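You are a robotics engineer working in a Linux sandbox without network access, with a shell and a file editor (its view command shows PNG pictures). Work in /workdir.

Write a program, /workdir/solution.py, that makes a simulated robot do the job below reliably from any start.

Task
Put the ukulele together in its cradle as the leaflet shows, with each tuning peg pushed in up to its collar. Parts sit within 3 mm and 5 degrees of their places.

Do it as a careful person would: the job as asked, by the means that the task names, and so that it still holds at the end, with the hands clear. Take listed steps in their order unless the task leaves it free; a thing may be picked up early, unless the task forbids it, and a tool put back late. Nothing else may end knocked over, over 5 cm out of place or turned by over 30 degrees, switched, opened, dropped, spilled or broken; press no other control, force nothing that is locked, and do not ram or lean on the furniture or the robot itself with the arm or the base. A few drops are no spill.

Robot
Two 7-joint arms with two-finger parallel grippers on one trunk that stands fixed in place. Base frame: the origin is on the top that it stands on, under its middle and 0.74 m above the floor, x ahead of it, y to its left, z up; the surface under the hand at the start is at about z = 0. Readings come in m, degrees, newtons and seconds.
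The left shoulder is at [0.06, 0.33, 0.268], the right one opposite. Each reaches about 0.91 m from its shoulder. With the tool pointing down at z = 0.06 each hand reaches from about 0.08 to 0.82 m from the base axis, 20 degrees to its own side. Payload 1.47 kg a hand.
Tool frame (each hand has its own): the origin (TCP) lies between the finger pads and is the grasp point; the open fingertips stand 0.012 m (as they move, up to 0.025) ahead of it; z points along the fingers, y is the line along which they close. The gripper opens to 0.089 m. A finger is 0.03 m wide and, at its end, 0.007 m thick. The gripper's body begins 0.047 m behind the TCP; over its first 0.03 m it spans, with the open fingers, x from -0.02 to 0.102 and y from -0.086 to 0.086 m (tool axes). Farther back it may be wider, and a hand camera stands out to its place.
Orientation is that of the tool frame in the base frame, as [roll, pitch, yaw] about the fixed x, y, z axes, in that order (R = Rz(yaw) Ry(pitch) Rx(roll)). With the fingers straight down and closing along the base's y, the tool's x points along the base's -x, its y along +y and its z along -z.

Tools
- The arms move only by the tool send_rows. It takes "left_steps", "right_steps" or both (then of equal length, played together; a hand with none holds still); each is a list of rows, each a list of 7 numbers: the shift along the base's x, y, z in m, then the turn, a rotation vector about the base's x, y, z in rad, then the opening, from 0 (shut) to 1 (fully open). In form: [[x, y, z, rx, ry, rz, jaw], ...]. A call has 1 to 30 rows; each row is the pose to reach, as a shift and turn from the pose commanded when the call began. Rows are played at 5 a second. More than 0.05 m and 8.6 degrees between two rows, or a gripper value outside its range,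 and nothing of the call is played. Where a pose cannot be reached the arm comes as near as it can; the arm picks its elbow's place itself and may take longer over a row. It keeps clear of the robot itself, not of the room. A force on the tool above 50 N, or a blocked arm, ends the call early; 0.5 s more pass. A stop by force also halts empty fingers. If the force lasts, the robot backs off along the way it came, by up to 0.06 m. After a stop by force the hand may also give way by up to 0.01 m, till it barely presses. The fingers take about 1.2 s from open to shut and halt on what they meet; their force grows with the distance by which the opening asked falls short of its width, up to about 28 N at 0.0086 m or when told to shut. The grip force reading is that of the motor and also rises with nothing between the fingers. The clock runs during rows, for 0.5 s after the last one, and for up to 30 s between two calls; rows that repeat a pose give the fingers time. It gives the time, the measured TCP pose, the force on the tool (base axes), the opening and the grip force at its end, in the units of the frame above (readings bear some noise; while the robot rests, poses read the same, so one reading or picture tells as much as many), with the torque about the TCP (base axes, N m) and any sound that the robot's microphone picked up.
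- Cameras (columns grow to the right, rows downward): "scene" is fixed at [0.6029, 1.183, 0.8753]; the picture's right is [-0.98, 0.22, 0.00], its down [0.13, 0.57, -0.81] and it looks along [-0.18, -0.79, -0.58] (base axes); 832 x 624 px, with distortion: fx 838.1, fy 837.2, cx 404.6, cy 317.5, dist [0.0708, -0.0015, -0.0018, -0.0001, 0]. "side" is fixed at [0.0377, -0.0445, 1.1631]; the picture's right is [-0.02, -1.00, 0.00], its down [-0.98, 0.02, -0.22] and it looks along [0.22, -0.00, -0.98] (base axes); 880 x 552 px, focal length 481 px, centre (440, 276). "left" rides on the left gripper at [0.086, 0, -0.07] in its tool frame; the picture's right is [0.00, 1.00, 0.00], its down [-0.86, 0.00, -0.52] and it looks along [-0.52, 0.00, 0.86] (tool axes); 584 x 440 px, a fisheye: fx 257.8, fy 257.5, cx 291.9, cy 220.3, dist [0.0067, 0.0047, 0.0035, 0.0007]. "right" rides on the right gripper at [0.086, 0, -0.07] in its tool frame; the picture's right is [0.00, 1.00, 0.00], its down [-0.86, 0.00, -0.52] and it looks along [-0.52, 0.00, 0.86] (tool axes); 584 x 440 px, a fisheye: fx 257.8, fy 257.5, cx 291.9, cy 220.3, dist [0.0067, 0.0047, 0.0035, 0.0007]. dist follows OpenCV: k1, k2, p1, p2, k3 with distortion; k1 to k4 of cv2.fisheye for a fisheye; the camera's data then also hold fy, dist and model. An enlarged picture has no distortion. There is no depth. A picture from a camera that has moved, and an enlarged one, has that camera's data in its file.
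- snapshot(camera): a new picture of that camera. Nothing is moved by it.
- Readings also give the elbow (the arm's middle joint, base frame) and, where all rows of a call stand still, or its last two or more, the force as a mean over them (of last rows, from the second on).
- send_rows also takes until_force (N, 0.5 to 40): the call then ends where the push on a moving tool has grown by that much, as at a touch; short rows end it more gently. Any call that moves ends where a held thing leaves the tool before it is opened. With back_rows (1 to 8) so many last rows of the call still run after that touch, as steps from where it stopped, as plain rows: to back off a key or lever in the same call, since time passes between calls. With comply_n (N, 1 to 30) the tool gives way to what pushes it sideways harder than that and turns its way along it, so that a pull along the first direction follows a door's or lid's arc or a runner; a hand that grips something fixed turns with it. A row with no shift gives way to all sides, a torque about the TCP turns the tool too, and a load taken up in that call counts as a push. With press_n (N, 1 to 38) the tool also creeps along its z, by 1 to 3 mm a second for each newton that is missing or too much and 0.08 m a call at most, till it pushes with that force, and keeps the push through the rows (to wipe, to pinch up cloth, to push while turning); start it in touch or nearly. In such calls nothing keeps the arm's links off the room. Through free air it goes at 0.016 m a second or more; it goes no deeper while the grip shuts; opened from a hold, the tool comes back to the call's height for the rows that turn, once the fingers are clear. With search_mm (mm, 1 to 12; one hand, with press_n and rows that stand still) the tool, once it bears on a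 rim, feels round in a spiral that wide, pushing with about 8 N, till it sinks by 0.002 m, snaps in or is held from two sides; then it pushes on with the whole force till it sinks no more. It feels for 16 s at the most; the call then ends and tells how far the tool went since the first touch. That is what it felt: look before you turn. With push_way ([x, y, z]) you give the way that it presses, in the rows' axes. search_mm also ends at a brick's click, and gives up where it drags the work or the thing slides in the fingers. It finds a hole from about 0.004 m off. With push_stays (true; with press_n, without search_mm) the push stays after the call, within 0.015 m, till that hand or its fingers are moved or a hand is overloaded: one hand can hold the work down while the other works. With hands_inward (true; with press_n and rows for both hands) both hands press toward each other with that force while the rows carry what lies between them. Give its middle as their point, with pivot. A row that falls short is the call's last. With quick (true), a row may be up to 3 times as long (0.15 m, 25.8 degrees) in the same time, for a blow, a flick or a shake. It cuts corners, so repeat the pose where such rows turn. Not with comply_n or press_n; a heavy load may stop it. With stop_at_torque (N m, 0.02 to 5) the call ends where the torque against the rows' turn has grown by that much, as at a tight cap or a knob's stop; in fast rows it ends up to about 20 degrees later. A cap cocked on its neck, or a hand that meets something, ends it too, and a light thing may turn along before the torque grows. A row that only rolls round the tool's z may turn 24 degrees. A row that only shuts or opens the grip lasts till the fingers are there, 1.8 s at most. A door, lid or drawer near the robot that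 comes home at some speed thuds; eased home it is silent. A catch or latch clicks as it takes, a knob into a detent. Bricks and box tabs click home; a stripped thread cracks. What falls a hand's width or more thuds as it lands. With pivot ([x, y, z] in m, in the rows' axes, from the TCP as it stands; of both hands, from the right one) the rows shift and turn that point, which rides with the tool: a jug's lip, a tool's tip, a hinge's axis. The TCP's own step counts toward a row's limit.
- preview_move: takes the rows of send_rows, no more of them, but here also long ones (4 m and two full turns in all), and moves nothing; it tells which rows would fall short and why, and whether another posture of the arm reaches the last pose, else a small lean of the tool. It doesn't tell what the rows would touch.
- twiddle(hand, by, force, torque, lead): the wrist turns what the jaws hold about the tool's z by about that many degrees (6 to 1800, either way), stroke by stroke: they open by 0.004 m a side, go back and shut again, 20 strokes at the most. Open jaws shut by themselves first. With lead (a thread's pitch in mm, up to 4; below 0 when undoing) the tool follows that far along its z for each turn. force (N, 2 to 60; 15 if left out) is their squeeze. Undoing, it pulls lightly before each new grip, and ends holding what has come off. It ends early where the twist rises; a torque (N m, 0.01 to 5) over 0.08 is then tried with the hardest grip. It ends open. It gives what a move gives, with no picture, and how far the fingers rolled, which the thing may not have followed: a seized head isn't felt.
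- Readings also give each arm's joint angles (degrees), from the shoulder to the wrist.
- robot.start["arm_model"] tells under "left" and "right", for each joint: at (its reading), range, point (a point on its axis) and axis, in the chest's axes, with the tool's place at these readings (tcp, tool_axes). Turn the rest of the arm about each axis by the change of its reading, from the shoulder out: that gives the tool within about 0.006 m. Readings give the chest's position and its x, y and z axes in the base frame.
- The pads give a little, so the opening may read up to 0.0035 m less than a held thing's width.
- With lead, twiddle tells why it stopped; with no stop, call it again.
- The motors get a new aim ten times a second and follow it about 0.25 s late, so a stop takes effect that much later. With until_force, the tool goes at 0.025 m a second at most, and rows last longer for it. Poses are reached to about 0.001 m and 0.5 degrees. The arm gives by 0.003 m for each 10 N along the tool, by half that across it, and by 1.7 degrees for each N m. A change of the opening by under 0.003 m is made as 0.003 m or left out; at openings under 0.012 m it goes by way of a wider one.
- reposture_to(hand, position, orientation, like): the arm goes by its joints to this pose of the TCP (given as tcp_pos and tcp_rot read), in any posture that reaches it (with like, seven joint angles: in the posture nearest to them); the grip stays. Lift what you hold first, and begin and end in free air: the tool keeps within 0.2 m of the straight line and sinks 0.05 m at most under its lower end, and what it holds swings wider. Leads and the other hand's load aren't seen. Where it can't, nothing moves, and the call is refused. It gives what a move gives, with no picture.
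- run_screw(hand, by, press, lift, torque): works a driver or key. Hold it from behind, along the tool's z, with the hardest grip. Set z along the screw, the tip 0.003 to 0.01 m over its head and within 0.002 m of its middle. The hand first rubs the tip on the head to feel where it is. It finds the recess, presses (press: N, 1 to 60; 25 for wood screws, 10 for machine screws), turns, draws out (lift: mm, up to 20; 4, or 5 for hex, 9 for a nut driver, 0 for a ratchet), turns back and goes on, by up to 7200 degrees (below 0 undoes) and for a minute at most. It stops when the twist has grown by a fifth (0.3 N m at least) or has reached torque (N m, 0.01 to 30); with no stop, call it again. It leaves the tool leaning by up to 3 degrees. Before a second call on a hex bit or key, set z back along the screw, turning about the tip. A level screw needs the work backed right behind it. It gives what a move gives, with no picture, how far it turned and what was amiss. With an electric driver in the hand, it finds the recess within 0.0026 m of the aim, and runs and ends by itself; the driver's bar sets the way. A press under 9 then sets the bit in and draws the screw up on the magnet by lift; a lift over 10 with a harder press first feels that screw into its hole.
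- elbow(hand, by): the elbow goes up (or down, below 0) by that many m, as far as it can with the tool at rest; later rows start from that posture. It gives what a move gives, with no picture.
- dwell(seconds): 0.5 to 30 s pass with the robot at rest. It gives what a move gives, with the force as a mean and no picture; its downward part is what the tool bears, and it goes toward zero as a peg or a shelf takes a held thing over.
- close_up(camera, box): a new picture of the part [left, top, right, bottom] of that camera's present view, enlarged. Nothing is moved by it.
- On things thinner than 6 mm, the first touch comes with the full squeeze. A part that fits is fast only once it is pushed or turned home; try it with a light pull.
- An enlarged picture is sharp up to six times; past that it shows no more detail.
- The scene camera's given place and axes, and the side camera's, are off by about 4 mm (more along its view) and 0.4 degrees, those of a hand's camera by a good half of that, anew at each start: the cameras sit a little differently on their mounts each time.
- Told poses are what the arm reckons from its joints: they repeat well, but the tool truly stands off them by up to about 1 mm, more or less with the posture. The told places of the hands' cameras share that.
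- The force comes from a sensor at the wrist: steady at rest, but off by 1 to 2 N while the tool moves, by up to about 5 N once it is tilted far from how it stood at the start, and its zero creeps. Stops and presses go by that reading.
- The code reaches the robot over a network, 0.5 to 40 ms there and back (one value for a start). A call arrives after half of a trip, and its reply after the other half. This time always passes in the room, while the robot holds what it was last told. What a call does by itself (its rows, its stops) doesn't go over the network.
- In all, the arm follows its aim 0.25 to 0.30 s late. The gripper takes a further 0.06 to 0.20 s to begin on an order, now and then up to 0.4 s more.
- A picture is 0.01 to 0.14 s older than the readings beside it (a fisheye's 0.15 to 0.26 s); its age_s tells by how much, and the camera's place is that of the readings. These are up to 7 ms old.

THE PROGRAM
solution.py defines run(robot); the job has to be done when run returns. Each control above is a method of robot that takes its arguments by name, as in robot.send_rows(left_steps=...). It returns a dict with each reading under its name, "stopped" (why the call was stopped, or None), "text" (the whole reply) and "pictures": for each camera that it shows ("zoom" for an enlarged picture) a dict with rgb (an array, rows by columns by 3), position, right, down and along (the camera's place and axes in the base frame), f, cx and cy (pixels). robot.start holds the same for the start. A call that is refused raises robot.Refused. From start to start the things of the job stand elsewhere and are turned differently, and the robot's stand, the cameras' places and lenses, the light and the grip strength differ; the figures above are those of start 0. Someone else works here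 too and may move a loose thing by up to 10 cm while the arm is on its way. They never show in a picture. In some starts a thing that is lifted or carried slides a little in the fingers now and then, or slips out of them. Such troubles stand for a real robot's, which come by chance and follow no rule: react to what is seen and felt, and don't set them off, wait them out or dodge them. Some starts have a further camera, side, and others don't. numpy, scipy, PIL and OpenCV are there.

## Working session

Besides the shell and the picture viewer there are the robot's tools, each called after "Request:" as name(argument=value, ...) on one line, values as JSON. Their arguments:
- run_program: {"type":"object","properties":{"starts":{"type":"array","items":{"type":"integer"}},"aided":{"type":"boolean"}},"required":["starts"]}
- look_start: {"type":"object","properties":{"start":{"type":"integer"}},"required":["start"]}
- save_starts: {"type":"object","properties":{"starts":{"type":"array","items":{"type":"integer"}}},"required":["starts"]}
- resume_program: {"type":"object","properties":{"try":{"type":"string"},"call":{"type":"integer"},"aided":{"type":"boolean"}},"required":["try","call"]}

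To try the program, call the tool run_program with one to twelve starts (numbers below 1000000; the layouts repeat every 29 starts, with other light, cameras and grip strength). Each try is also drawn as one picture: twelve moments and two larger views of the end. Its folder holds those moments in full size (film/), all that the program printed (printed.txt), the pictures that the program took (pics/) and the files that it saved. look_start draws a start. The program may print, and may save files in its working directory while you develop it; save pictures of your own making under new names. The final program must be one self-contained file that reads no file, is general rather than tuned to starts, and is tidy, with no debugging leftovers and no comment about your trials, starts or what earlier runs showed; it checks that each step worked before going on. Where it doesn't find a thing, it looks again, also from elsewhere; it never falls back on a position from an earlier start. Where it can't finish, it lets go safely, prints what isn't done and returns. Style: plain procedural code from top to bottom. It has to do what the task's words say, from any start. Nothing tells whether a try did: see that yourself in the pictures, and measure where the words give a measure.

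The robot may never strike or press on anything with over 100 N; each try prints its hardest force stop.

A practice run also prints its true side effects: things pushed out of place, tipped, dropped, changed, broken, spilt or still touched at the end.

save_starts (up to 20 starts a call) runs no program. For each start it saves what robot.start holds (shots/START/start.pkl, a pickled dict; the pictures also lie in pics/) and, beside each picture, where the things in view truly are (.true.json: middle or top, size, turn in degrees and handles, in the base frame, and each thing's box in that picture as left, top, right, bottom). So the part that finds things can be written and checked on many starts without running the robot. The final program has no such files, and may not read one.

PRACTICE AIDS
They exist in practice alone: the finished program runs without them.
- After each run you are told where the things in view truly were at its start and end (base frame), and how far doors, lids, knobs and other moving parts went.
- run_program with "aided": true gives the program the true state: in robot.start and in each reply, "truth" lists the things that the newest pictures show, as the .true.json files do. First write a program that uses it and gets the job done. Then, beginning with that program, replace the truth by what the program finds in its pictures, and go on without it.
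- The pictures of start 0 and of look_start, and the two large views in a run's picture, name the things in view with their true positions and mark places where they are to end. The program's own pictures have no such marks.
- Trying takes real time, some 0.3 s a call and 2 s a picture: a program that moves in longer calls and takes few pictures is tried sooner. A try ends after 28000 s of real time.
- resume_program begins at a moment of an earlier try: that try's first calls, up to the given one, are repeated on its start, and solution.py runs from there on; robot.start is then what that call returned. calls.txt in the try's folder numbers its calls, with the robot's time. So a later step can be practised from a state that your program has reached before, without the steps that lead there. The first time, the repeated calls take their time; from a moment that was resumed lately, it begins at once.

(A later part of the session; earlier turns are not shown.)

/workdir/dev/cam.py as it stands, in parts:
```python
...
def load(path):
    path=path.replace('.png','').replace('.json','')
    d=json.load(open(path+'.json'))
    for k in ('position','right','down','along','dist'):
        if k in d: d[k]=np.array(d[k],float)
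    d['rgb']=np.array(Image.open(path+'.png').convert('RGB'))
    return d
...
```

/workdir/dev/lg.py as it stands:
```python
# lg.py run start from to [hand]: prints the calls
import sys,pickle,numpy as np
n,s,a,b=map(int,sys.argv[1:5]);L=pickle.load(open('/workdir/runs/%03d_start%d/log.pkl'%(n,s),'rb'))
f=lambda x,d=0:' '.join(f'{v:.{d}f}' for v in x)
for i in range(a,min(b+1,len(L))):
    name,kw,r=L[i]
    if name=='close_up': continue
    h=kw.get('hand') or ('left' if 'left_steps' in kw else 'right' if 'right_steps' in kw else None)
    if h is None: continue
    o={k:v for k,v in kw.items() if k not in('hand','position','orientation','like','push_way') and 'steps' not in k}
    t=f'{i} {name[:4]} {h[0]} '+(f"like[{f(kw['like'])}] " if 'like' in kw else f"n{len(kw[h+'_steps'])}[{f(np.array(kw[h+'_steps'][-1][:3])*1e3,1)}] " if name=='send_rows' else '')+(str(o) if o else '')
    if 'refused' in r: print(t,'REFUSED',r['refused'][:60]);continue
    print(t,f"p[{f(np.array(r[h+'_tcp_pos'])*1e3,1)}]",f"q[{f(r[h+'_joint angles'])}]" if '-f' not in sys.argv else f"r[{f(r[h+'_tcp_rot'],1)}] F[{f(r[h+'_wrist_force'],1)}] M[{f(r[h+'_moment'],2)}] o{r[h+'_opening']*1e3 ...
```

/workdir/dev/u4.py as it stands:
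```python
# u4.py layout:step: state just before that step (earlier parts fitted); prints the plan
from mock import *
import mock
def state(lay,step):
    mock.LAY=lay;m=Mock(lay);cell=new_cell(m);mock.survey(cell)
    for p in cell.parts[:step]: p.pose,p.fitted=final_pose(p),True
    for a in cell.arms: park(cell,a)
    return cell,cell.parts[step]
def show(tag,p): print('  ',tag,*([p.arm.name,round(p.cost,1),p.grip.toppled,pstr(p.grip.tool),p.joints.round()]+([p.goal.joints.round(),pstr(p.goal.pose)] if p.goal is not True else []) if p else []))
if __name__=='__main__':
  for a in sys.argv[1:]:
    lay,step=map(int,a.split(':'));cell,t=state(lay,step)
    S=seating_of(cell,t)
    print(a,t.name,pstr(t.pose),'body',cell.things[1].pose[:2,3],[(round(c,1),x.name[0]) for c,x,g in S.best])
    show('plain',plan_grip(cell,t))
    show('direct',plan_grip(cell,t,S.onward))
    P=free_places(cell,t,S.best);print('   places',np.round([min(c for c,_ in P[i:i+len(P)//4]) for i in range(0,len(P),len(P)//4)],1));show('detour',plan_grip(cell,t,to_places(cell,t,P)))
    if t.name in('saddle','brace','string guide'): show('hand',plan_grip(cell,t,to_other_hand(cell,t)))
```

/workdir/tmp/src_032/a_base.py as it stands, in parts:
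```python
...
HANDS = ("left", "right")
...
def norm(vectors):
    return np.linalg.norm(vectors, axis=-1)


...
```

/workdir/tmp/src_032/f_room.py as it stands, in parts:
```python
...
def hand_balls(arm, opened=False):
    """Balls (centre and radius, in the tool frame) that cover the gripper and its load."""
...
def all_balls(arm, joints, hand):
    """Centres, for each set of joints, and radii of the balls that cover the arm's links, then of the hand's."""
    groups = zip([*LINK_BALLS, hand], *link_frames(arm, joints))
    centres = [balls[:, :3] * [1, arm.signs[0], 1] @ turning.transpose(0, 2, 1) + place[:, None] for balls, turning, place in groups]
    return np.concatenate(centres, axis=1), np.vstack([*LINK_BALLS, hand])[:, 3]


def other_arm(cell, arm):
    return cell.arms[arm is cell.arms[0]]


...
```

```bash
cd /workdir/src; cat i_plan.py m_run.py
```

```text
# ---------------------------------------------------------------- choosing a grip

FIRM_BITE, FINGER_LENGTH = 3.5, 38
MEETING_PLACE = 0.38, 0.0, 0.2
ALOFT = 0.15


def pinch(x, z, width, face, cover, handicap=0.0, ends=False, roll=0, lean=45, aside=15):
    """A place to pinch a part (mm, degrees) across its sides or its ends, from above once it has toppled by roll.

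    Given are the half length and half height of the faces there, the least share of them
    that the fingers must cover, and how far the fingers may lean and stand aside.
    """
    return Record(pose=shift_mm(x, 0, z) @ turn("x", roll) @ turn("z", 90 * ends), width=width, face=face, cover=cover,
                  handicap=handicap, makeshift=ends or handicap > 3.5, toppled=bool(roll),
                  lean=min(lean, 15) if roll else lean, aside=0 if roll else aside)


def bar_pinches(length, width):
    """A bar is best held by its sides; a pinch at one end leaves room for the other hand."""
    pinches = [pinch(0, -8, width, (18, 8), 0.2)]
    for x in both(19 if length < 60 else 30):
        pinches += [pinch(x, -8, width, (9, 8), 0.3, 1.2, aside=5), pinch(x, -8, width, (9, 8), 0.5, roll=180),
                    pinch(x, -8, 16, (9, width / 2), 0.7, roll=90)]
    return pinches + [pinch(0, -8, length, (width / 2, 8), 0.25, 1.5, ends=True, lean=90)] * (length < 60)


PINCHES = {
    "brace": bar_pinches(128, 10),
    "neck": [*(pinch(x, -5, 44.3 - 0.046 * x, (16, 5), 0.4, abs(x - 130) / 8) for x in (130, 105, 155)),
             pinch(208, -15.4, 56.1, (16, 9), 0.6, 4, lean=15, aside=0), pinch(208, -15.4, 56.1, (16, 9), 0.6, roll=180),
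             *(pinch(208, -15.4, 18.2, (16, 28), 0.2, roll=roll) for roll in (90, 270))],
    "soundboard": [pinch(-51.65, 3.2, 62.2, (2, 3.2), 0.8, lean=0, aside=5),
                   pinch(91.5, -3, 56.5, (12, 3), 0.8, 2, ends=True, lean=0, aside=0),
                   pinch(91.5, -1.3, 56.5, (12, 2), 0.6, ends=True, roll=180, lean=0)],
    "rosette": [pinch(0, -3, 57.8, (3, 3), 0.8, aside=5), pinch(0, -1.5, 57.8, (3, 1.5), 0.7, 3, lean=0, aside=0),
                pinch(0, -7.5, 45, (3, 2.5), 0.6, roll=180)],
    "bridge": [*(pinch(x, -4.5, 24, (16, 4.5), 0.3, abs(x) / 14) for x in (0, 20, -20)),
               *(pinch(0, -4.5, 72, (12, 4.5), 0.4, 1.5, ends=True, roll=roll) for roll in (0, 180)),
               *(pinch(x, -4.5, 24, (12, 4.5), 0.4, roll=180) for x in both(24)),
               *(pinch(x, -4.5, 9, (12, 12), 0.3, roll=90) for x in both(24))],
    "saddle": bar_pinches(39, 4),
    "string guide": bar_pinches(36, 6),
    "fretboard": [*(pinch(x, -2.7, 40.7 - 0.048 * x, (16, 2.7), 0.5, abs(x) / 25) for x in (0, 30, -30, 60, -60)),
                  *(pinch(x, -2.7, 40.7 - 0.048 * x, (16, 2.7), 0.5, abs(x) / 20 - 2, roll=180) for x in (40, -40, 75, -75))],
    "peg": [pinch(-19.5, 0, 21, (6, 4), 0.6, aside=10), pinch(-0.8, 0, 54.5, (3, 3), 0.6, 2, ends=True, lean=90, aside=12)],
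}


@functools.lru_cache(maxsize=None)
def grips_for(name):
    """All ways to hold a part: the pose of the tool in the part's frame, the width, and how poor the hold is."""
    grips = []
    for each in PINCHES[name]:
        face = np.array(corners(np.linspace(*both(each.face[0]), 13), [0], np.linspace(*both(each.face[1]), 17)))
        leans, asides = range(-each.lean, each.lean + 1, 15), range(-each.aside, each.aside + 1, 5)
        for side, lean, aside in itertools.product((0, 180), leans, asides):
            axes = turn("z", side) @ turn("y", lean) @ POINTING_DOWN
            across, _, along = apply(inv(axes), face).T
            there = distance_to(KINDS[name].model, apply(each.pose, face * MM)) < each.width / 2 * MM
            for depth in np.linspace(along.min(), along.max(), 9)[2:] + 0.01:
                cover = np.mean(there & (np.abs(across - aside) < 15) & (along < depth))
                if cover > each.cover * there.mean() and depth - along.min() < FINGER_LENGTH:
                    tool = each.pose @ axes @ shift_mm(aside, 0, depth - fingertip(each.width))
                    cost = each.handicap + 3 * (1 - cover) + 0.006 * aside ** 2 + 0.02 * abs(aside)
                    cost += 3 * max(0, FIRM_BITE - depth + along.min()) ** 3
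                    grips.append(altered(each, tool=tool, cost=cost))
    return sorted(grips, key=lambda grip: grip.cost)


def obstacles_near(cell, thing, pose):
    """Points on everything that the gripper could meet as it comes down to the thing at the pose."""
    points = [apply(place, model.skin) for model, place in screens_for(cell, thing)]
    points += [apply(arm.tool, gripper_model(round(arm.opening)).skin) for arm in cell.arms if arm.load]
    points, top = np.vstack([cell.stand.skin, *points]), apply(pose, thing.kind.hull)[:, 2].max()
    away = outside_box(thing.kind, pose, points)
    roof = points[(away < 0.05) & (points[:, 2] > top + 0.01) & (points[:, 2] < SAFE_HEIGHT)]
    under = [roof - np.outer(share * (roof[:, 2] - top), UP) for share in (0.5, 1)]
    return np.vstack([points[away < 0.03], thinned(np.vstack([points[away < 0.2], *under]), 9 * MM)])


def crowding(cell, obstacles, tool, width, spare):
    """What it costs that things are near the gripper at this pose; infinite if it would touch one."""
    gripper = gripper_model(width, spare)
    hull = apply(tool, gripper.hull)
    floor = hull[:, 2].min() / MM
    if floor < 0.3 or hull[:, 0].max() > cell.far[0] - 0.01 or hull[:, 1].min() < cell.near[1] + 0.01:
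        return np.inf
    near = obstacles[np.all((obstacles > hull.min(axis=0) - 0.01) & (obstacles < hull.max(axis=0) + 0.01), axis=1)]
    clear = distance_to(gripper, apply(inv(tool), near)).min(initial=1) / MM
    return np.inf if clear < 0.6 else 0.25 * max(0, 3 - clear) ** 2 + 0.03 * max(0, 10 - clear) + 0.15 * max(0, 3 - floor)


def clutter(cell, tool, width, spare):
    """The share of the fingers' room that no picture shows to be empty."""
    spots = corners(np.linspace(-16, 16, 7), [side * (width / 2 + spare + out) for side in both(1) for out in (2, 8)],
                    [fingertip(width) - 2])
    return np.mean(~shown_bare(cell.views, apply(tool, np.array(spots) * MM)))


def tilt_of(tool):
    """How far the tool leans from pointing down; high above the table, it may lie level at no cost."""
    return max(0, np.arccos(np.clip(-tool[2, 2], -1, 1)) / DEG - 90 * (tool[2, 3] > ALOFT))


def comfort(cell, arm, tool, lead_in=np.zeros(3)):
    """The best posture, as (cost, joints), for a tool pose that is reached from above and then along the lead-in.

    High above the table, it is reached along the fingers.
    """
    cost, joints = best_posture(cell, arm, tool)
    before, lead_in = joints, 0.09 * tool[:3, 2] if tool[2, 3] > ALOFT else lead_in
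    for height in np.linspace(0, max(0.08, 0.145 - tool[2, 3]), 3)[0 if lead_in.any() else 1:]:
        if cost < np.inf:
            after, (strain, before) = before, best_posture(cell, arm, shift(*height * UP - lead_in) @ tool, before)
            cost = max(cost, strain) if strain < np.inf and bend_between(before, after) < 45 else np.inf
    return cost + 4 * balks_at(cell, arm, tool) + 0.4 * np.any(np.greater(gap(arm.tool, tool), (120, 20))), joints


def rough_comfort(cell, arm, tool, known):
    """The cost of a tool pose's best posture, remembered in known for all poses that are much the same."""
    key = arm.name, *np.round(tool[:3] * [8, 8, 8, 60]).ravel()
    if key not in known:
        known[key] = best_posture(cell, arm, tool)[0]
    return known[key]


def plan_grip(cell, thing, onward=lambda arm, grip, limit: (0, True), rocks=(0,)):
    """The cheapest way to pick the thing up, or None; if it is narrow, the fingers may rock it by one of some angles.

    onward(arm, grip, limit) gives the cost and the particulars of what follows, if that costs less than limit.
    """
    obstacles, known, options = obstacles_near(cell, thing, thing.pose), {}, []
    twins = [rolled(thing.kind, np.eye(4), rock) @ twin for rock in rocks for twin in thing.kind.twins]
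    for twin, grip in itertools.product(twins, [grip for grip in grips_for(thing.name) if grip.width <= 16 or 0 in rocks]):
        tool = thing.pose @ twin @ grip.tool
        for arm in [arm for arm in cell.arms if not arm.load and tilt_of(tool) < 50]:
            cost = grip.cost + (tilt_of(tool) / 25) ** 2
            options.append((cost + rough_comfort(cell, arm, tool, known), cost, arm, grip, twin, tool))
    best = Record(cost=18, arm=None)
    for rough, cost, arm, grip, twin, tool in by_cost(options):
        if rough >= best.cost:
            break
        near, spare = min((crowding(cell, obstacles, tool, grip.width + 4, spare - 2) + handicap, spare)
                          for spare, handicap in ((4.5, 0), (2, 1)))
        rest, goal = onward(arm, grip, best.cost - rough - near) if rough + near < best.cost else (0, None)
        if goal:
            strain, joints = comfort(cell, arm, tool)
            cost += strain + near + rest + 2 * clutter(cell, tool, grip.width, spare) ** 0.5 * (tool[2, 3] < SAFE_HEIGHT)
            if cost < best.cost:
                best = Record(cost=cost, arm=arm, grip=grip, twin=twin, tool=tool, joints=joints,
                              jaw=grip.width + 2 * spare, goal=goal)
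    return best if best.arm else None


def to_places(cell, thing, places, seated=False):
    """An onward step for plan_grip: to bring the thing to one of the places, each (handicap, pose).

    To be seated it should not be hidden by the fingers, and a peg needs room for the other hand to back it.
    """
    known, goals, nearby, backings, backed = {}, {}, {}, {}, seated and thing.name == "peg"

    def goal_at(arm, grip, pose):
        spot, tool = tuple(np.round(apply(pose, thing.kind.middle), 2)), pose @ grip.tool
        if spot not in nearby:
            nearby[spot] = obstacles_near(cell, thing, pose)
        goal = Record(cost=crowding(cell, nearby[spot], tool, grip.width, 3), pose=pose, tool=tool, seated=seated)
        if goal.cost < np.inf:
            strain, goal.joints = comfort(cell, arm, tool, backed * 0.04 * way_in(thing))
            goal.cost += strain
        if goal.cost < np.inf and backed:
            key = arm.name, *np.round(goal.joints / 5)
            if key not in backings:
                backings[key] = stance(cell, other_arm(cell, arm), far_faces(cell, thing), goal.joints, nearby[spot])[0]
            goal.cost += 0.4 * backings[key]
        return goal

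    def onward(arm, grip, limit):
        best = None
        for number, (handicap, pose) in enumerate(places):
            tilt, key = tilt_of(pose @ grip.tool), (arm.name, id(grip), number)
            cost = handicap + min((tilt / 15) ** 2, 3 + tilt / 45) + 5 * (seated and grip.makeshift)
            if tilt < 50 and cost < limit and cost + rough_comfort(cell, arm, pose @ grip.tool, known) < limit:
                if key not in goals:
                    goals[key] = goal_at(arm, grip, pose)
                if cost + goals[key].cost < limit:
                    limit, best = cost + goals[key].cost, goals[key]
        return limit, best

    return onward


def to_other_hand(cell, thing):
    """An onward step for plan_grip: to hold out a toppled thing, so that the other hand can take it from its top."""
    offers = {}
    for arm in cell.arms:
        places = []
        for roll, heading in itertools.product((45, 90), range(0, 360, 360 // max(2, len(thing.kind.twins)))):
            pose = shift(*MEETING_PLACE) @ turn("x", roll * np.sign(arm.shoulder[1])) @ turn("z", heading)
            taking = min(best_posture(cell, other_arm(cell, arm), pose @ side @ POINTING_DOWN)[0] for side in TWO_WAYS)
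            places.append((taking / 3, pose @ shift(*-thing.kind.middle)))
        offers[arm.name] = to_places(cell, thing, places)
    return lambda arm, grip, limit: offers[arm.name](arm, grip, limit) if grip.toppled else (limit, None)


def seats_of(thing, above=0):
    return [(0, shift_mm(z=above) @ thing.host.pose @ thing.seat @ twin) for twin in thing.kind.twins]


def way_in(thing):
    return (thing.host.pose @ thing.seat)[:3, 0] if thing.name == "peg" else -UP


def seating_of(cell, thing):
    """The onward step that seats a thing, and for each arm the grip that does it best, as (cost, arm, grip)."""
    seating = Record(onward=to_places(cell, thing, seats_of(thing, thing.drop), seated=True), best=[])
    for arm in cell.arms:
        best = 14, arm, None
        for grip in grips_for(thing.name):
            rest, goal = seating.onward(arm, grip, best[0] - grip.cost - 0.3)
            best = (grip.cost + rest, arm, grip) if goal else best
        seating.best += [best] if best[2] else []
    if not seating.best:
        raise RuntimeError(f"no arm can get at the seat of the {thing.name}")
    return seating


def free_places(cell, thing, grips):
    """Poses in which the thing would stand upright on bare table, away from all else, ready for one of the grips."""
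    taken = [apply(pose, thinned(model.skin, 0.01)) for model, pose in screens_for(cell, thing)]
    taken += [apply(final_pose(part), thinned(part.kind.model.skin, 0.01)) for part in cell.parts]
    spots = cell.bare[np.all(np.round(cell.bare[:, :2] * 100) % 2 == 0, axis=1)]
    radius = thing.kind.size / 2 + 0.02
    bareness = KDTree(cell.bare).query_ball_point(spots, radius, return_length=True) / (np.pi * (radius * 100) ** 2)
    clear = KDTree(np.vstack(taken)[:, :2]).query(spots[:, :2])[0] - thing.kind.size / 2
    cost = 30 * np.maximum(0, 0.95 - bareness) + 100 * np.maximum(0, 0.04 - clear) + 30 * np.maximum(0, 0.16 - spots[:, 0])
    places = []
    for _, arm, _ in 2 * grips:
        best = np.argmin(cost + ((norm(spots - arm.shoulder * [1, 1, 0]) - 0.38) / 0.2) ** 2 + norm(spots - centre_of(thing)))
        for heading in range(0, 360, 30):
            pose = lying_flat(thing.kind, shift(*spots[best]) @ turn("z", heading) @ shift(*-thing.kind.middle))
            poses = [pose @ twin for twin in thing.kind.twins[:4]]
            onward = min(rest + comfort(cell, each, pose @ grip.tool)[0] if tilt_of(pose @ grip.tool) < 50 else np.inf
                         for pose in poses for rest, each, grip in grips)
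            places += [(cost[best] + onward - cheapest(grips)[0], pose) for pose in poses]
        cost[norm(spots - spots[best]) < 0.08] = np.inf
    return places


def final_pose(thing):
    return final_pose(thing.host) @ thing.seat if thing.host else thing.home


# ---------------------------------------------------------------- the job

# The steps of the leaflet: the part, what it goes into, its pose there, how deep it goes in,
# how far above its seat it is let go, and the points of it that are joined (mm).
STEPS = [
    ("brace", "body", shift_mm(-19.7, 0, 0) @ turn("z", 90), 13, 0, corners(both(60), [0], [-8])),
    ("neck", "body", shift_mm(120.15, 0, 3.35), 36, 0, [(-8, 0, -39)]),
    ("soundboard", "body", shift_mm(0, 0, 3.3), 6.7, 0, corners((-80, 80), both(55), [0])),
    ("rosette", "soundboard", shift_mm(45.16, 0, 4), 8, 6, corners(both(16), both(16), [-8])),
    ("bridge", "soundboard", shift_mm(-51.65, 0, 9) @ turn("z", 90), 8.4, 0, corners(both(28), [0], [-9])),
    ("saddle", "bridge", shift_mm(0, 0, 10), 6, 0, corners(both(18), [0], [-8])),
    ("string guide", "neck", shift_mm(175.7, 0, 10) @ turn("z", 90), 6, 0, corners(both(16), [0], [-8])),
    ("fretboard", "neck", shift_mm(71, 0, 5.4), 5.8, 0, corners((-50.7, 57.6), [0], [-5.4])),
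] + [("peg", "neck", shift_mm(x, 28.05 * side, -14.5) @ turn("z", -90 * side), 26.5, 0, [(24, 0, 0)])
     for side in both(1) for x in (216.4, 261.2)]


def new_cell(robot):
    """Everything that the program knows about the robot and the table."""
    arms = []
    for name in HANDS:
        model = robot.start["arm_model"][name]
        sign = np.sign(model["axis"][0][2])
        resting = np.array([-35 if name == "left" else 0, -22, 0, 90, 0, 112, 0.0])
        arms.append(Record(name=name, signs=np.array([sign, 1] * 3 + [sign]), limits=model["range"] + JOINT_MARGINS,
                           shoulder=np.add(model["point"][0], robot.start["chest position"]), resting=resting,
                           parked=resting, aim=np.eye(4), mount=np.eye(4), jaw=FULL_OPENING, load=None, table=None,
                           way_back=np.zeros(3)))
    things = [Record(name=name, kind=KINDS[name], pose=None, strayed=True, host=None, home=None)
              for name in ("leaflet", "body", "rack", "holder")]
    for name, host, seat, depth, drop, joints in STEPS:
        host = next(thing for thing in things if thing.name == host)
        things.append(Record(name=name, kind=KINDS[name], pose=None, strayed=True, host=host, seat=seat, depth=depth,
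                             drop=drop, joints=np.array(joints) * MM, fitted=False, workers=arms, hardest_push=0,
                             taken_from=[]))
    cell = Record(robot=robot, arms=arms, things=things, parts=[thing for thing in things if thing.host],
                  stand=stand_model(arms), views=[], balked=[], misses=[], chance=np.random.default_rng(0), last_flown=None,
                  near=np.array([-0.1, -0.55]), far=np.array([0.7, 0.7]))
    take_readings(cell, robot.start)
    return cell


def stand_clear(cell):
    """Put back what is held (but leave a peg that sticks in its hole), and raise both arms."""
    stand_back(cell, cell.arms)
    for arm in sorted(cell.arms, key=lambda arm: (bool(arm.load), arm is not cell.last_flown)):
        if arm.load and at_hole(arm.load):
            if started(arm.load) or glide(cell, arm, shift(*-way_in(arm.load) * 0.02) @ arm.aim, 1, until_force=4):
                release(cell, arm)
        if arm.load:
            set_down(cell, arm, arm.put_back)
        park(cell, arm)


def in_the_way(cell, part, neck):
    """Whether the neck, once fitted, would make a loose part hard to get at."""
    seated = apply(final_pose(neck), thinned(neck.kind.model.skin, 0.01))
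    if part.strayed or cdist(seated[:, :2], apply(part.pose, part.kind.patch)[:, :2]).min() > 0.08:
        return False
    if way_out(final_pose(neck), part).any():
        return True
    lying, neck.pose = neck.pose, final_pose(neck)
    plan = plan_grip(cell, part)
    neck.pose = lying
    sooner = plan_grip(cell, part)
    dbg("in the way?", part.name, plan and plan.cost, sooner and sooner.cost)
    return bool(sooner) and (not plan or plan.cost > sooner.cost + 2.5)


def put_aside(cell, part):
    plan = pick_up(cell, part, seating_of(cell, part), aside=True)
    set_down(cell, plan.arm, plan.goal)


def take_handiest(cell, part):
    """Of several like parts that lie loose, let this one be that which is easiest to get at."""
    like, options = [other for other in named(cell, part.name) if not (other.fitted or at_hole(other))], []
    if len(like) > 1:
        for other in like:
            make_way_for(cell, other)
            plan = plan_grip(cell, other)
            options.append(((plan.cost if plan else 20) + 5 * misses_at(cell, other.name, centre_of(other)), other))
        _, handiest = cheapest(options)
        part.pose, handiest.pose = handiest.pose, part.pose


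def fetch(cell, part):
    """Pick a part up in a grip that seats it, if need be by way of a free place on the table."""
    take_handiest(cell, part)
    seating = seating_of(cell, part)
    for _ in range(4):
        plan = pick_up(cell, part, seating)
        if plan.goal.seated:
            return plan
        set_down(cell, plan.arm, plan.goal)
    raise RuntimeError(f"no grip brings the {part.name} to its seat")


def install(cell, part):
    """Do one step of the leaflet, or what is left of it, and see that it worked."""
    if part.strayed:
        find_again(cell, part)
    if started(part) or at_hole(part):
        examine(cell, [part])
        stand_clear(cell)
    if not (part.fitted or part.strayed or at_hole(part) or in_slot(part)):
        plan = fetch(cell, part)
        part.workers, part.host_known = [plan.arm, other_arm(cell, plan.arm)], False
        bring_to_seat(cell, plan.arm)
        if part.name == "peg":
            start_peg(cell, part.workers, part)
        else:
            part.workers = with_watcher(cell, plan.arm, part, plan.goal.joints)
            (centre_over if part.drop else lower_in)(cell, part.workers, part)
        release(cell, plan.arm)
        part.pose = shift_mm(z=-part.drop) @ part.pose
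        sight_seat(cell, part.workers, part)
        part.fitted = is_home(part) and part.name != "peg"
    if at_hole(part) and not (part.fitted or part.strayed):
        press_home(cell, part.workers, part)
        examine(cell, [part])
    if in_slot(part) and not (part.fitted or part.strayed):
        square_up(cell, part, nearest_seat(part))
        examine(cell, [part])
    dbg("RESULT", part.name, still_out(part), step_between(np.eye(4), inv(nearest_seat(part)) @ part.pose) / spread(1, 1))
    if not part.fitted:
        raise RuntimeError(f"the {part.name} is not home")


def persevere(cell, action, *arguments):
    """Do something; after a trouble, put things in order and try again."""
    cell.balked.clear()
    for attempt in range(10):
        try:
            if attempt:
                stand_clear(cell)
            return action(cell, *arguments)
        except (RuntimeError, cell.robot.Refused) as trouble:
            dbg("TROUBLE", trouble, "@", "/".join(frame.name for frame in __import__("traceback").extract_tb(trouble.__traceback__)[1:]))
            last_trouble = trouble
    raise RuntimeError(last_trouble)


def install_missing(cell, parts):
    for part in [part for part in parts if not part.fitted]:
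        for later in cell.parts[2:] if part.name == "neck" else ():
            if in_the_way(cell, later, part):
                persevere(cell, put_aside, later)
        persevere(cell, install, part)


def complete(cell, parts, groups):
    """Fit the parts, and look over some groups of them that sit loosely, till all are home."""
    for _ in range(5):
        install_missing(cell, parts)
        for group in groups:
            persevere(cell, examine, group)
        if all(part.fitted for part in parts):
            return
    raise RuntimeError("not all parts stay in place")


def assemble(cell):
    on_body, (guide, fretboard), pegs = cell.parts[3:6], cell.parts[6:8], cell.parts[8:]
    persevere(cell, survey)
    complete(cell, cell.parts[:6], [on_body])
    install_missing(cell, cell.parts)
    persevere(cell, straighten, guide)
    complete(cell, cell.parts, [pegs, [guide], [fretboard], on_body])


def run(robot):
    cell = new_cell(robot)
    try:
        assemble(cell)
        print("The ukulele is assembled.")
    except RuntimeError as trouble:
        print(f"Stopped, because {trouble}. Not fitted:", ", ".join(part.name for part in cell.parts if not part.fitted))
    try:
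        stand_clear(cell)
    except (RuntimeError, robot.Refused) as trouble:
        print(f"The arms could not be parked, because {trouble}.")
        for arm in cell.arms:
            with contextlib.suppress(RuntimeError, robot.Refused):
                if arm.load:
                    glide(cell, arm, shift(z=-arm.tool[2, 3]) @ arm.tool, until_force=3)
                    release(cell, arm)
                move(cell, arm, raised(arm, arm.tool))
```

```bash
cd /workdir/dev; python lg.py 32 242 186 200 | cut -c1-330; cat st.py; ls ../runs/032_start242/ ../runs/032_start242/film; grep -h "meet the robot" ../runs/0[23]*/dbg.txt | wc -l; grep -c "meet the robot" ../runs/0[23]*/dbg.txt | grep -v ":0"
```

```text
186 repo l like[22 14 9 102 -0 60 121]  p[542.7 46.2 221.4] q[22 14 9 102 -0 60 121] 
187 repo l like[64 44 16 75 -1 52 142]  p[198.0 -351.3 126.4] q[65 44 16 76 0 51 142] 
189 send l n3[0.5 -1.0 0.7]  p[200.2 -353.8 128.8] q[65 44 16 74 0 52 141] 
191 send l n5[-24.2 -50.3 -0.8]  p[175.3 -404.3 127.2] q[71 57 14 52 -2 61 145] 
192 send l n4[0.1 0.2 -44.3]  p[175.4 -404.0 83.4] q[71 59 14 56 -2 55 144] 
194 send l n3[0.0 0.0 0.0]  p[175.4 -404.1 83.6] q[71 59 14 56 -2 55 144] 
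195 send l n4[-1.8 -9.1 -29.8]  p[173.7 -412.3 54.4] q[73 62 12 55 -3 51 144] 
196 send l n11[-0.0 -0.1 -22.4] {'until_force': 6} p[173.8 -412.4 54.5] q[73 62 12 55 -3 51 144] 
197 send l n3[-0.0 -0.1 -0.5]  p[173.7 -412.4 54.5] q[73 62 12 55 -3 51 144] 
198 send l n5[0.1 0.4 73.0]  p[173.8 -412.1 127.2] q[73 57 12 52 -2 59 145] 
199 repo l like[19 18 6 71 -1 86 73]  p[589.1 91.1 380.4] q[21 18 4 71 -0 86 72] 
200 repo l like[-35 -22 0 90 0 112 0]  p[307.8 503.4 512.3] q[-35 -22 -0 90 0 112 0] 
from u4 import *
import mock,pickle
def saved(run,s,call=None):
    S=pickle.load(open('/workdir/runs/%03d_start%d/states.pkl'%(run,s),'rb'));k=max(c for c in S if call is None or c<=call);z=pickle.loads(S[k])
    cell,_=state(s%29,0)
    for t,d in zip(cell.things,z['things']): vars(t).update(d)
    vars(cell).update(z['cell']);cell.bare=np.round(cell.bare.astype(float),2)
    return cell,next((p for p in cell.parts if not p.fitted),None)
def before(run,s,step):
    S=pickle.load(open('/workdir/runs/%03d_start%d/states.pkl'%(run,s),'rb'))
    return saved(run,s,next(k for k in sorted(S) if sum(bool(t.get('fitted')) for t in pickle.loads(S[k])['things'])==step))
../runs/032_start242/:
calls.txt
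dbg.txt
film
film.png
log.pkl
pics
printed.txt
show.pkl
solution.py
states.pkl

../runs/032_start242/film:
00_0s.png
01_28s.png
02_65s.png
03_92s.png
04_147s.png
05_191s.png
06_287s.png
07_394s.png
08_514s.png
09_662s.png
10_926s.png
11_1100s.png
27
../runs/023_start117/dbg.txt:5
../runs/023_start120/dbg.txt:1
../runs/026_start175/dbg.txt:3
../runs/026_start180/dbg.txt:1
../runs/026_start190/dbg.txt:2
../runs/026_start194/dbg.txt:1
../runs/027_start209/dbg.txt:1
../runs/032_start242/dbg.txt:13
```

```bash
cd /workdir/dev; cat > u30.py <<'E'
from st import *
import re,glob
def logs(run,s): return pickle.load(open('/workdir/runs/%03d_start%d/log.pkl'%(run,s),'rb'))
L=logs(32,242)
print(type(L),L[0] if isinstance(L,list) else None)
E
python u30.py 2>&1 | cut -c1-1500; cat lg.py; cat u4.py; grep "meet the robot" ../runs/02[3-9]*/dbg.txt | cut -c8-220
```

```text
<class 'list'> ('start', {}, {'stopped': None, 'text': 'clock: 0.0\nleft_tcp_pos: [0.4567, -0.0738, 0.2347]\nleft_tcp_rot: [-180.0, 0.0, -180.0]\nleft_wrist_force: [0.0, 0.0, 0.0]\nleft_moment: [0.0, 0.0, 0.0]\nleft_opening: 0.0888\nleft_grasp_force: 0.1\nleft_joint angles: [42.6, 18.4, 3.4, 92.1, -1.2, 69.5, -133.7]\nleft_elbow: [0.163, 0.231, 0.529]\nright_tcp_pos: [0.3753, -0.4322, 0.3653]\nright_tcp_rot: [-180.0, 0.1, -179.9]\nright_wrist_force: [0.0, 0.0, 0.0]\nright_moment: [0.0, 0.0, 0.0]\nright_opening: 0.0888\nright_grasp_force: 0.0\nright_joint angles: [-59.3, -33.5, 28.9, 120.2, 15.5, 89.8, 145.2]\nright_elbow: [0.0192, -0.211, 0.538]\nchest position: [-0.0, -0.0002, 0.2678]\nchest axes: [[1.0, 0.0004, 0.0], [-0.0004, 1.0, 0.0], [0.0, 0.0, 1.0]]', 'clock': 0.0, 'left_tcp_pos': [0.4567, -0.0738, 0.2347], 'left_tcp_rot': [-180.0, 0.0, -180.0], 'left_wrist_force': [0.0, 0.0, 0.0], 'left_moment': [0.0, 0.0,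 0.0], 'left_opening': 0.0888, 'left_grasp_force': 0.1, 'left_joint angles': [42.6, 18.4, 3.4, 92.1, -1.2, 69.5, -133.7], 'left_elbow': [0.163, 0.231, 0.529], 'right_tcp_pos': [0.3753, -0.4322, 0.3653], 'right_tcp_rot': [-180.0, 0.1, -179.9], 'right_wrist_force': [0.0, 0.0, 0.0], 'right_moment': [0.0, 0.0, 0.0], 'right_opening': 0.0888, 'right_grasp_force': 0.0, 'right_joint angles': [-59.3, -33.5, 28.9, 120.2, 15.5, 89.8, 145.2], 'right_elbow': [0.0192, -0.211, 0.538], 'chest position': [-0.0, -0.0002, 0.2678], 'chest axes': [[1.0, 0.0004, 0.0], [-0.0004, 1.0, 0.0],
# lg.py run start from to [hand]: prints the calls
import sys,pickle,numpy as np
n,s,a,b=map(int,sys.argv[1:5]);L=pickle.load(open('/workdir/runs/%03d_start%d/log.pkl'%(n,s),'rb'))
f=lambda x,d=0:' '.join(f'{v:.{d}f}' for v in x)
for i in range(a,min(b+1,len(L))):
    name,kw,r=L[i]
    if name=='close_up': continue
    h=kw.get('hand') or ('left' if 'left_steps' in kw else 'right' if 'right_steps' in kw else None)
    if h is None: continue
    o={k:v for k,v in kw.items() if k not in('hand','position','orientation','like','push_way') and 'steps' not in k}
    t=f'{i} {name[:4]} {h[0]} '+(f"like[{f(kw['like'])}] " if 'like' in kw else f"n{len(kw[h+'_steps'])}[{f(np.array(kw[h+'_steps'][-1][:3])*1e3,1)}] " if name=='send_rows' else '')+(str(o) if o else '')
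    if 'refused' in r: print(t,'REFUSED',r['refused'][:60]);continue
    print(t,f"p[{f(np.array(r[h+'_tcp_pos'])*1e3,1)}]",f"q[{f(r[h+'_joint angles'])}]" if '-f' not in sys.argv else f"r[{f(r[h+'_tcp_rot'],1)}] F[{f(r[h+'_wrist_force'],1)}] M[{f(r[h+'_moment'],2)}] o{r[h+'_opening']*1e3:.1f}",(r.get('stopped') or '')[:50])
# u4.py layout:step: state just before that step (earlier parts fitted); prints the plan
from mock import *
import mock
def state(lay,step):
    mock.LAY=lay;m=Mock(lay);cell=new_cell(m);mock.survey(cell)
    for p in cell.parts[:step]: p.pose,p.fitted=final_pose(p),True
    for a in cell.arms: park(cell,a)
    return cell,cell.parts[step]
def show(tag,p): print('  ',tag,*([p.arm.name,round(p.cost,1),p.grip.toppled,pstr(p.grip.tool),p.joints.round()]+([p.goal.joints.round(),pstr(p.goal.pose)] if p.goal is not True else []) if p else []))
if __name__=='__main__':
  for a in sys.argv[1:]:
    lay,step=map(int,a.split(':'));cell,t=state(lay,step)
    S=seating_of(cell,t)
    print(a,t.name,pstr(t.pose),'body',cell.things[1].pose[:2,3],[(round(c,1),x.name[0]) for c,x,g in S.best])
    show('plain',plan_grip(cell,t))
    show('direct',plan_grip(cell,t,S.onward))
    P=free_places(cell,t,S.best);print('   places',np.round([min(c for c,_ in P[i:i+len(P)//4]) for i in range(0,len(P),len(P)//4)],1));show('detour',plan_grip(cell,t,to_places(cell,t,P)))
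    if t.name in('saddle','brace','string guide'): show('hand',plan_grip(cell,t,to_other_hand(cell,t)))
/023_start117/dbg.txt:[623] SAYS right hand out of reach, approached as far as the arm can: row 2 (row 2: the arm would meet the robot's body; short by 0.003 m and 0.0 degrees)
/023_start117/dbg.txt:[627] SAYS right hand out of reach, approached as far as the arm can: row 4 (row 4: the arm would meet the robot's body; short by 0.004 m and 0.0 degrees)
/023_start117/dbg.txt:[629] SAYS right hand out of reach, approached as far as the arm can: row 2 (row 2: the arm would meet the robot's body; short by 0.02 m and 0.0 degrees)
/023_start117/dbg.txt:[631] SAYS right hand out of reach, approached as far as the arm can: row 1 (row 1: the arm would meet the robot's body; short by 0.02 m and 0.0 degrees)
/023_start117/dbg.txt:[652] SAYS right hand out of reach, approached as far as the arm can: row 2 (row 2: the arm would meet the robot's body; short by 0.005 m and 0.0 degrees)
/023_start120/dbg.txt:[343] SAYS right hand out of reach, approached as far as the arm can: row 10 (row 10: the arm would meet the robot's body; short by 0.024 m and 4.0 degrees)
/026_start175/dbg.txt:[634] SAYS left hand out of reach, approached as far as the arm can: row 2 (row 2: the arm would meet the robot's body; short by 0.004 m and 0.0 degrees)
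/026_start175/dbg.txt:[652] SAYS left hand out of reach, approached as far as the arm can: row 2 (row 2: the arm would meet the robot's body; short by 0.005 m and 0.0 degrees)
/026_start175/dbg.txt:[670] SAYS left hand out of reach, approached as far as the arm can: row 2 (row 2: the arm would meet the robot's body; short by 0.005 m and 0.0 degrees)
/026_start180/dbg.txt:[200] SAYS left hand out of reach, approached as far as the arm can: row 5 (row 5: the arm would meet the robot's body; short by 0.013 m and 2.0 degrees)
/026_start190/dbg.txt:[192] SAYS left hand out of reach, approached as far as the arm can: row 2 (row 2: the arm would meet the robot's body; short by 0.004 m and 0.0 degrees)
/026_start190/dbg.txt:[210] SAYS left hand out of reach, approached as far as the arm can: row 2 (row 2: the arm would meet the robot's body; short by 0.005 m and 0.0 degrees)
/026_start194/dbg.txt:[1152] SAYS right hand out of reach, approached as far as the arm can: row 3 (row 3: the arm would meet the robot's body; short by 0.024 m and 7.0 degrees)
/027_start209/dbg.txt:[138] SAYS left hand out of reach, approached as far as the arm can: row 5 (row 5: the arm would meet the robot's body; short by 0.012 m and 2.0 degrees)
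```

View /workdir/runs/032_start242/film/07_394s.png

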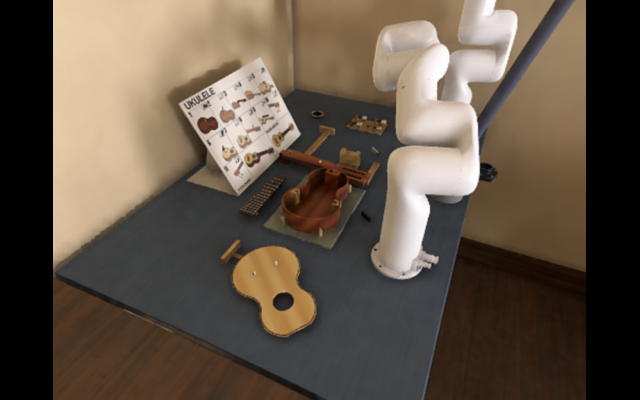

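```bash
cd /workdir/dev; cat > u30.py <<'E'
from st import *
import re,glob
cell,_=state(10,0)
def detail(h,r):
    arm=cell.arms[HANDS.index(h)];other=other_arm(cell,arm)
    for a in cell.arms: a.joints=np.array(r[a.name+'_joint angles']);a.opening=r[a.name+'_opening']*1e3;a.load=None
    c,ra=all_balls(arm,arm.joints,hand_balls(arm));t,rt=all_balls(other,other.joints,hand_balls(other));c=c[0];t=t[0]
    D=cdist(c,t)-ra[:,None]-rt;i,j=np.unravel_index(D.argmin(),D.shape)
    out=f'other {D.min()*1e3:.0f} ({i},{j})'
    for k,pl in enumerate(cell.stand.solids):
        d=(pl[:,:3]@c.T+pl[:,3:]).max(0)-ra;d[:5]=1
        out+=f' s{k}:{d.min()*1e3:.0f}({d.argmin()})'
    S=norm(c[11:,None]-c[None,:5])-ra[:5]-ra[11:,None]
    return out+f' self {S.min()*1e3:.0f}'
for f in sorted(glob.glob('/workdir/runs/0[23]*/log.pkl')):
    if 'meet the robot' not in open(f.replace('log.pkl','dbg.txt')).read(): continue
    L=pickle.load(open(f,'rb'))
    for i,(n,kw,r) in enumerate(L):
        if 'meet the robot' in r.get('text',''):
            h='left' if 'left_steps' in kw else 'right';o='right' if h=='left' else 'left'
            print(f[14:26],i,h[0],np.round(np.array(r[h+'_tcp_pos'])*1e3),np.round(r[h+'_joint angles']).astype(int),np.round(r[o+'_joint angles']).astype(int)[:4],detail(h,r))
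E
python u30.py 2>&1 | cut -c1-250
```

```text
023_start117 623 r [ 167. -370.   55.] [-37 -26   7 174  10  62   4] [-34 -22   0  90] other 395 (2,2) s0:321(23) s1:293(10) s2:222(5) s3:470(5) s4:5(25) self 61
023_start117 627 r [ 166. -369.   47.] [-18 -25 -16 174  -1  59  12] [-34 -22   0  90] other 394 (1,1) s0:322(23) s1:303(23) s2:256(5) s3:516(5) s4:5(25) self 57
023_start117 629 r [ 167. -369.   81.] [ 20 -57 -63 170 -34  81  45] [-34 -22   0  90] other 400 (1,1) s0:323(23) s1:303(23) s2:350(23) s3:593(23) s4:6(25) self 72
023_start117 631 r [ 167. -369.   87.] [ 20 -59 -63 170 -34  84  46] [-34 -22   0  90] other 400 (1,1) s0:323(23) s1:303(23) s2:351(23) s3:593(23) s4:6(25) self 68
023_start117 652 r [ 165. -370.  104.] [ 32 -86 -71 166 -44 104  65] [-34 -22   0  90] other 408 (1,2) s0:324(23) s1:303(23) s2:352(23) s3:593(23) s4:5(25) self 58
023_start120 343 r [-136.  -59.  908.] [-46 -56   4  89  -6 -81  18] [-34 -22  -1  90] other 348 (5,4) s0:331(5) s1:294(5) s2:47(18) s3:371(8) s4:146(5) self 241
026_start175 634 l [ 175. -351.   55.] [ 69  49  11  77   6  46 120] [110  -9 -90  55] other 45 (15,0) s0:233(10) s1:139(12) s2:158(5) s3:116(5) s4:-4(24) self 258
026_start175 652 l [ 175. -349.   55.] [ 69  49  12  77   5  46 120] [110  -9 -90  55] other 46 (15,0) s0:234(10) s1:139(12) s2:160(5) s3:116(5) s4:-3(24) self 258
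026_start175 670 l [ 174. -350.   55.] [ 68  50  13  77   4  46 120] [110  -9 -90  55] other 46 (15,0) s0:233(10) s1:140(12) s2:162(5) s3:117(5) s4:-2(24) self 259
026_start180 200 l [ 27. -59. 264.] [ 84 -17  10 128   3  69 -26] [  0 -22   0  90] other 54 (18,2) s0:156(23) s1:119(23) s2:-6(22) s3:190(13) s4:103(18) self 204
026_start190 192 l [ 182. -406.   51.] [ 68  62  20  58 -11  50 148] [108  -9 -89  55] other 36 (13,0) s0:209(6) s1:141(11) s2:142(5) s3:142(5) s4:7(24) self 271
026_start190 210 l [ 182. -406.   52.] [ 48  86  82  54 -79  71 -12] [108  -9 -88  56] other 38 (15,0) s0:171(6) s1:100(6) s2:181(6) s3:159(5) s4:7(22) self 283
026_start194 1152 r [ 94.  82. 630.] [  36  -34   38   90   -3   76 -102] [59 38  3 91] other 108 (23,5) s0:409(5) s1:354(5) s2:85(14) s3:336(23) s4:206(5) self 252
027_start209 138 l [ 27. -61. 263.] [ 83 -16  11 128   3  69 -26] [  0 -22   0  90] other 53 (18,2) s0:156(23) s1:119(23) s2:-6(22) s3:190(13) s4:103(18) self 205
032_start242 196 l [ 174. -412.   54.] [ 73  62  12  55  -3  51 144] [108  -9 -88  56] other 25 (13,0) s0:205(6) s1:143(11) s2:125(5) s3:145(5) s4:4(24) self 269
032_start242 213 l [ 186. -384.   56.] [ 72  54   9  68   2  46 142] [108  -9 -88  56] other 41 (15,0) s0:223(10) s1:153(11) s2:142(5) s3:129(5) s4:3(24) self 264
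032_start242 230 l [ 174. -412.   54.] [ 69  63  20  55 -11  52 -31] [108  -9 -88  56] other 27 (13,0) s0:200(6) s1:142(11) s2:135(5) s3:145(5) s4:3(22) self 271
032_start242 247 l [ 184. -390.   56.] [ 72  56  10  66   1  46 -38] [108  -9 -88  56] other 39 (15,0) s0:220(10) s1:151(11) s2:140(5) s3:132(5) s4:2(22) self 265
032_start242 248 l [ 184. -389.   56.] [ 72  56  10  66   1  46 -38] [108  -9 -88  56] other 38 (15,0) s0:220(10) s1:151(11) s2:140(5) s3:132(5) s4:2(22) self 265
032_start242 265 l [ 187. -385.   55.] [ 73  55   8  68   4  46 140] [108  -9 -88  56] other 42 (13,0) s0:221(10) s1:151(11) s2:138(5) s3:130(5) s4:4(24) self 263
032_start242 266 l [ 187. -385.   56.] [ 73  54   8  68   4  46 140] [108  -9 -88  56] other 42 (15,0) s0:222(10) s1:151(11) s2:138(5) s3:130(5) s4:4(24) self 263
032_start242 284 l [ 174. -412.   54.] [ 69  63  20  55 -11  52 -31] [108  -9 -88  56] other 29 (13,0) s0:202(6) s1:141(11) s2:136(5) s3:144(5) s4:4(22) self 271
032_start242 301 l [ 184. -390.   57.] [ 72  56  11  66   0  47 -37] [108  -9 -88  56] other 39 (15,0) s0:221(10) s1:152(11) s2:141(5) s3:132(5) s4:3(22) self 265
032_start242 317 l [ 180. -399.   57.] [ 74  58   9  62   2  48 142] [108  -9 -88  56] other 32 (13,0) s0:216(10) s1:148(11) s2:130(5) s3:137(5) s4:2(24) self 266
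032_start242 318 l [ 180. -398.   56.] [ 74  58   9  62   2  48 142] [108  -9 -88  56] other 32 (13,0) s0:216(10) s1:148(11) s2:131(5) s3:137(5) s4:2(24) self 266
032_start242 335 l [ 179. -402.   61.] [ 61  54  24  80   2  26 136] [108  -9 -88  56] other 56 (15,0) s0:209(10) s1:130(11) s2:182(5) s3:128(5) s4:2(24) self 258
032_start242 352 l [ 185. -390.   53.] [ 71  57  11  64   1  48 -39] [108  -9 -88  56] other 43 (13,0) s0:216(10) s1:146(11) s2:141(5) s3:135(5) s4:5(22) self 266
```

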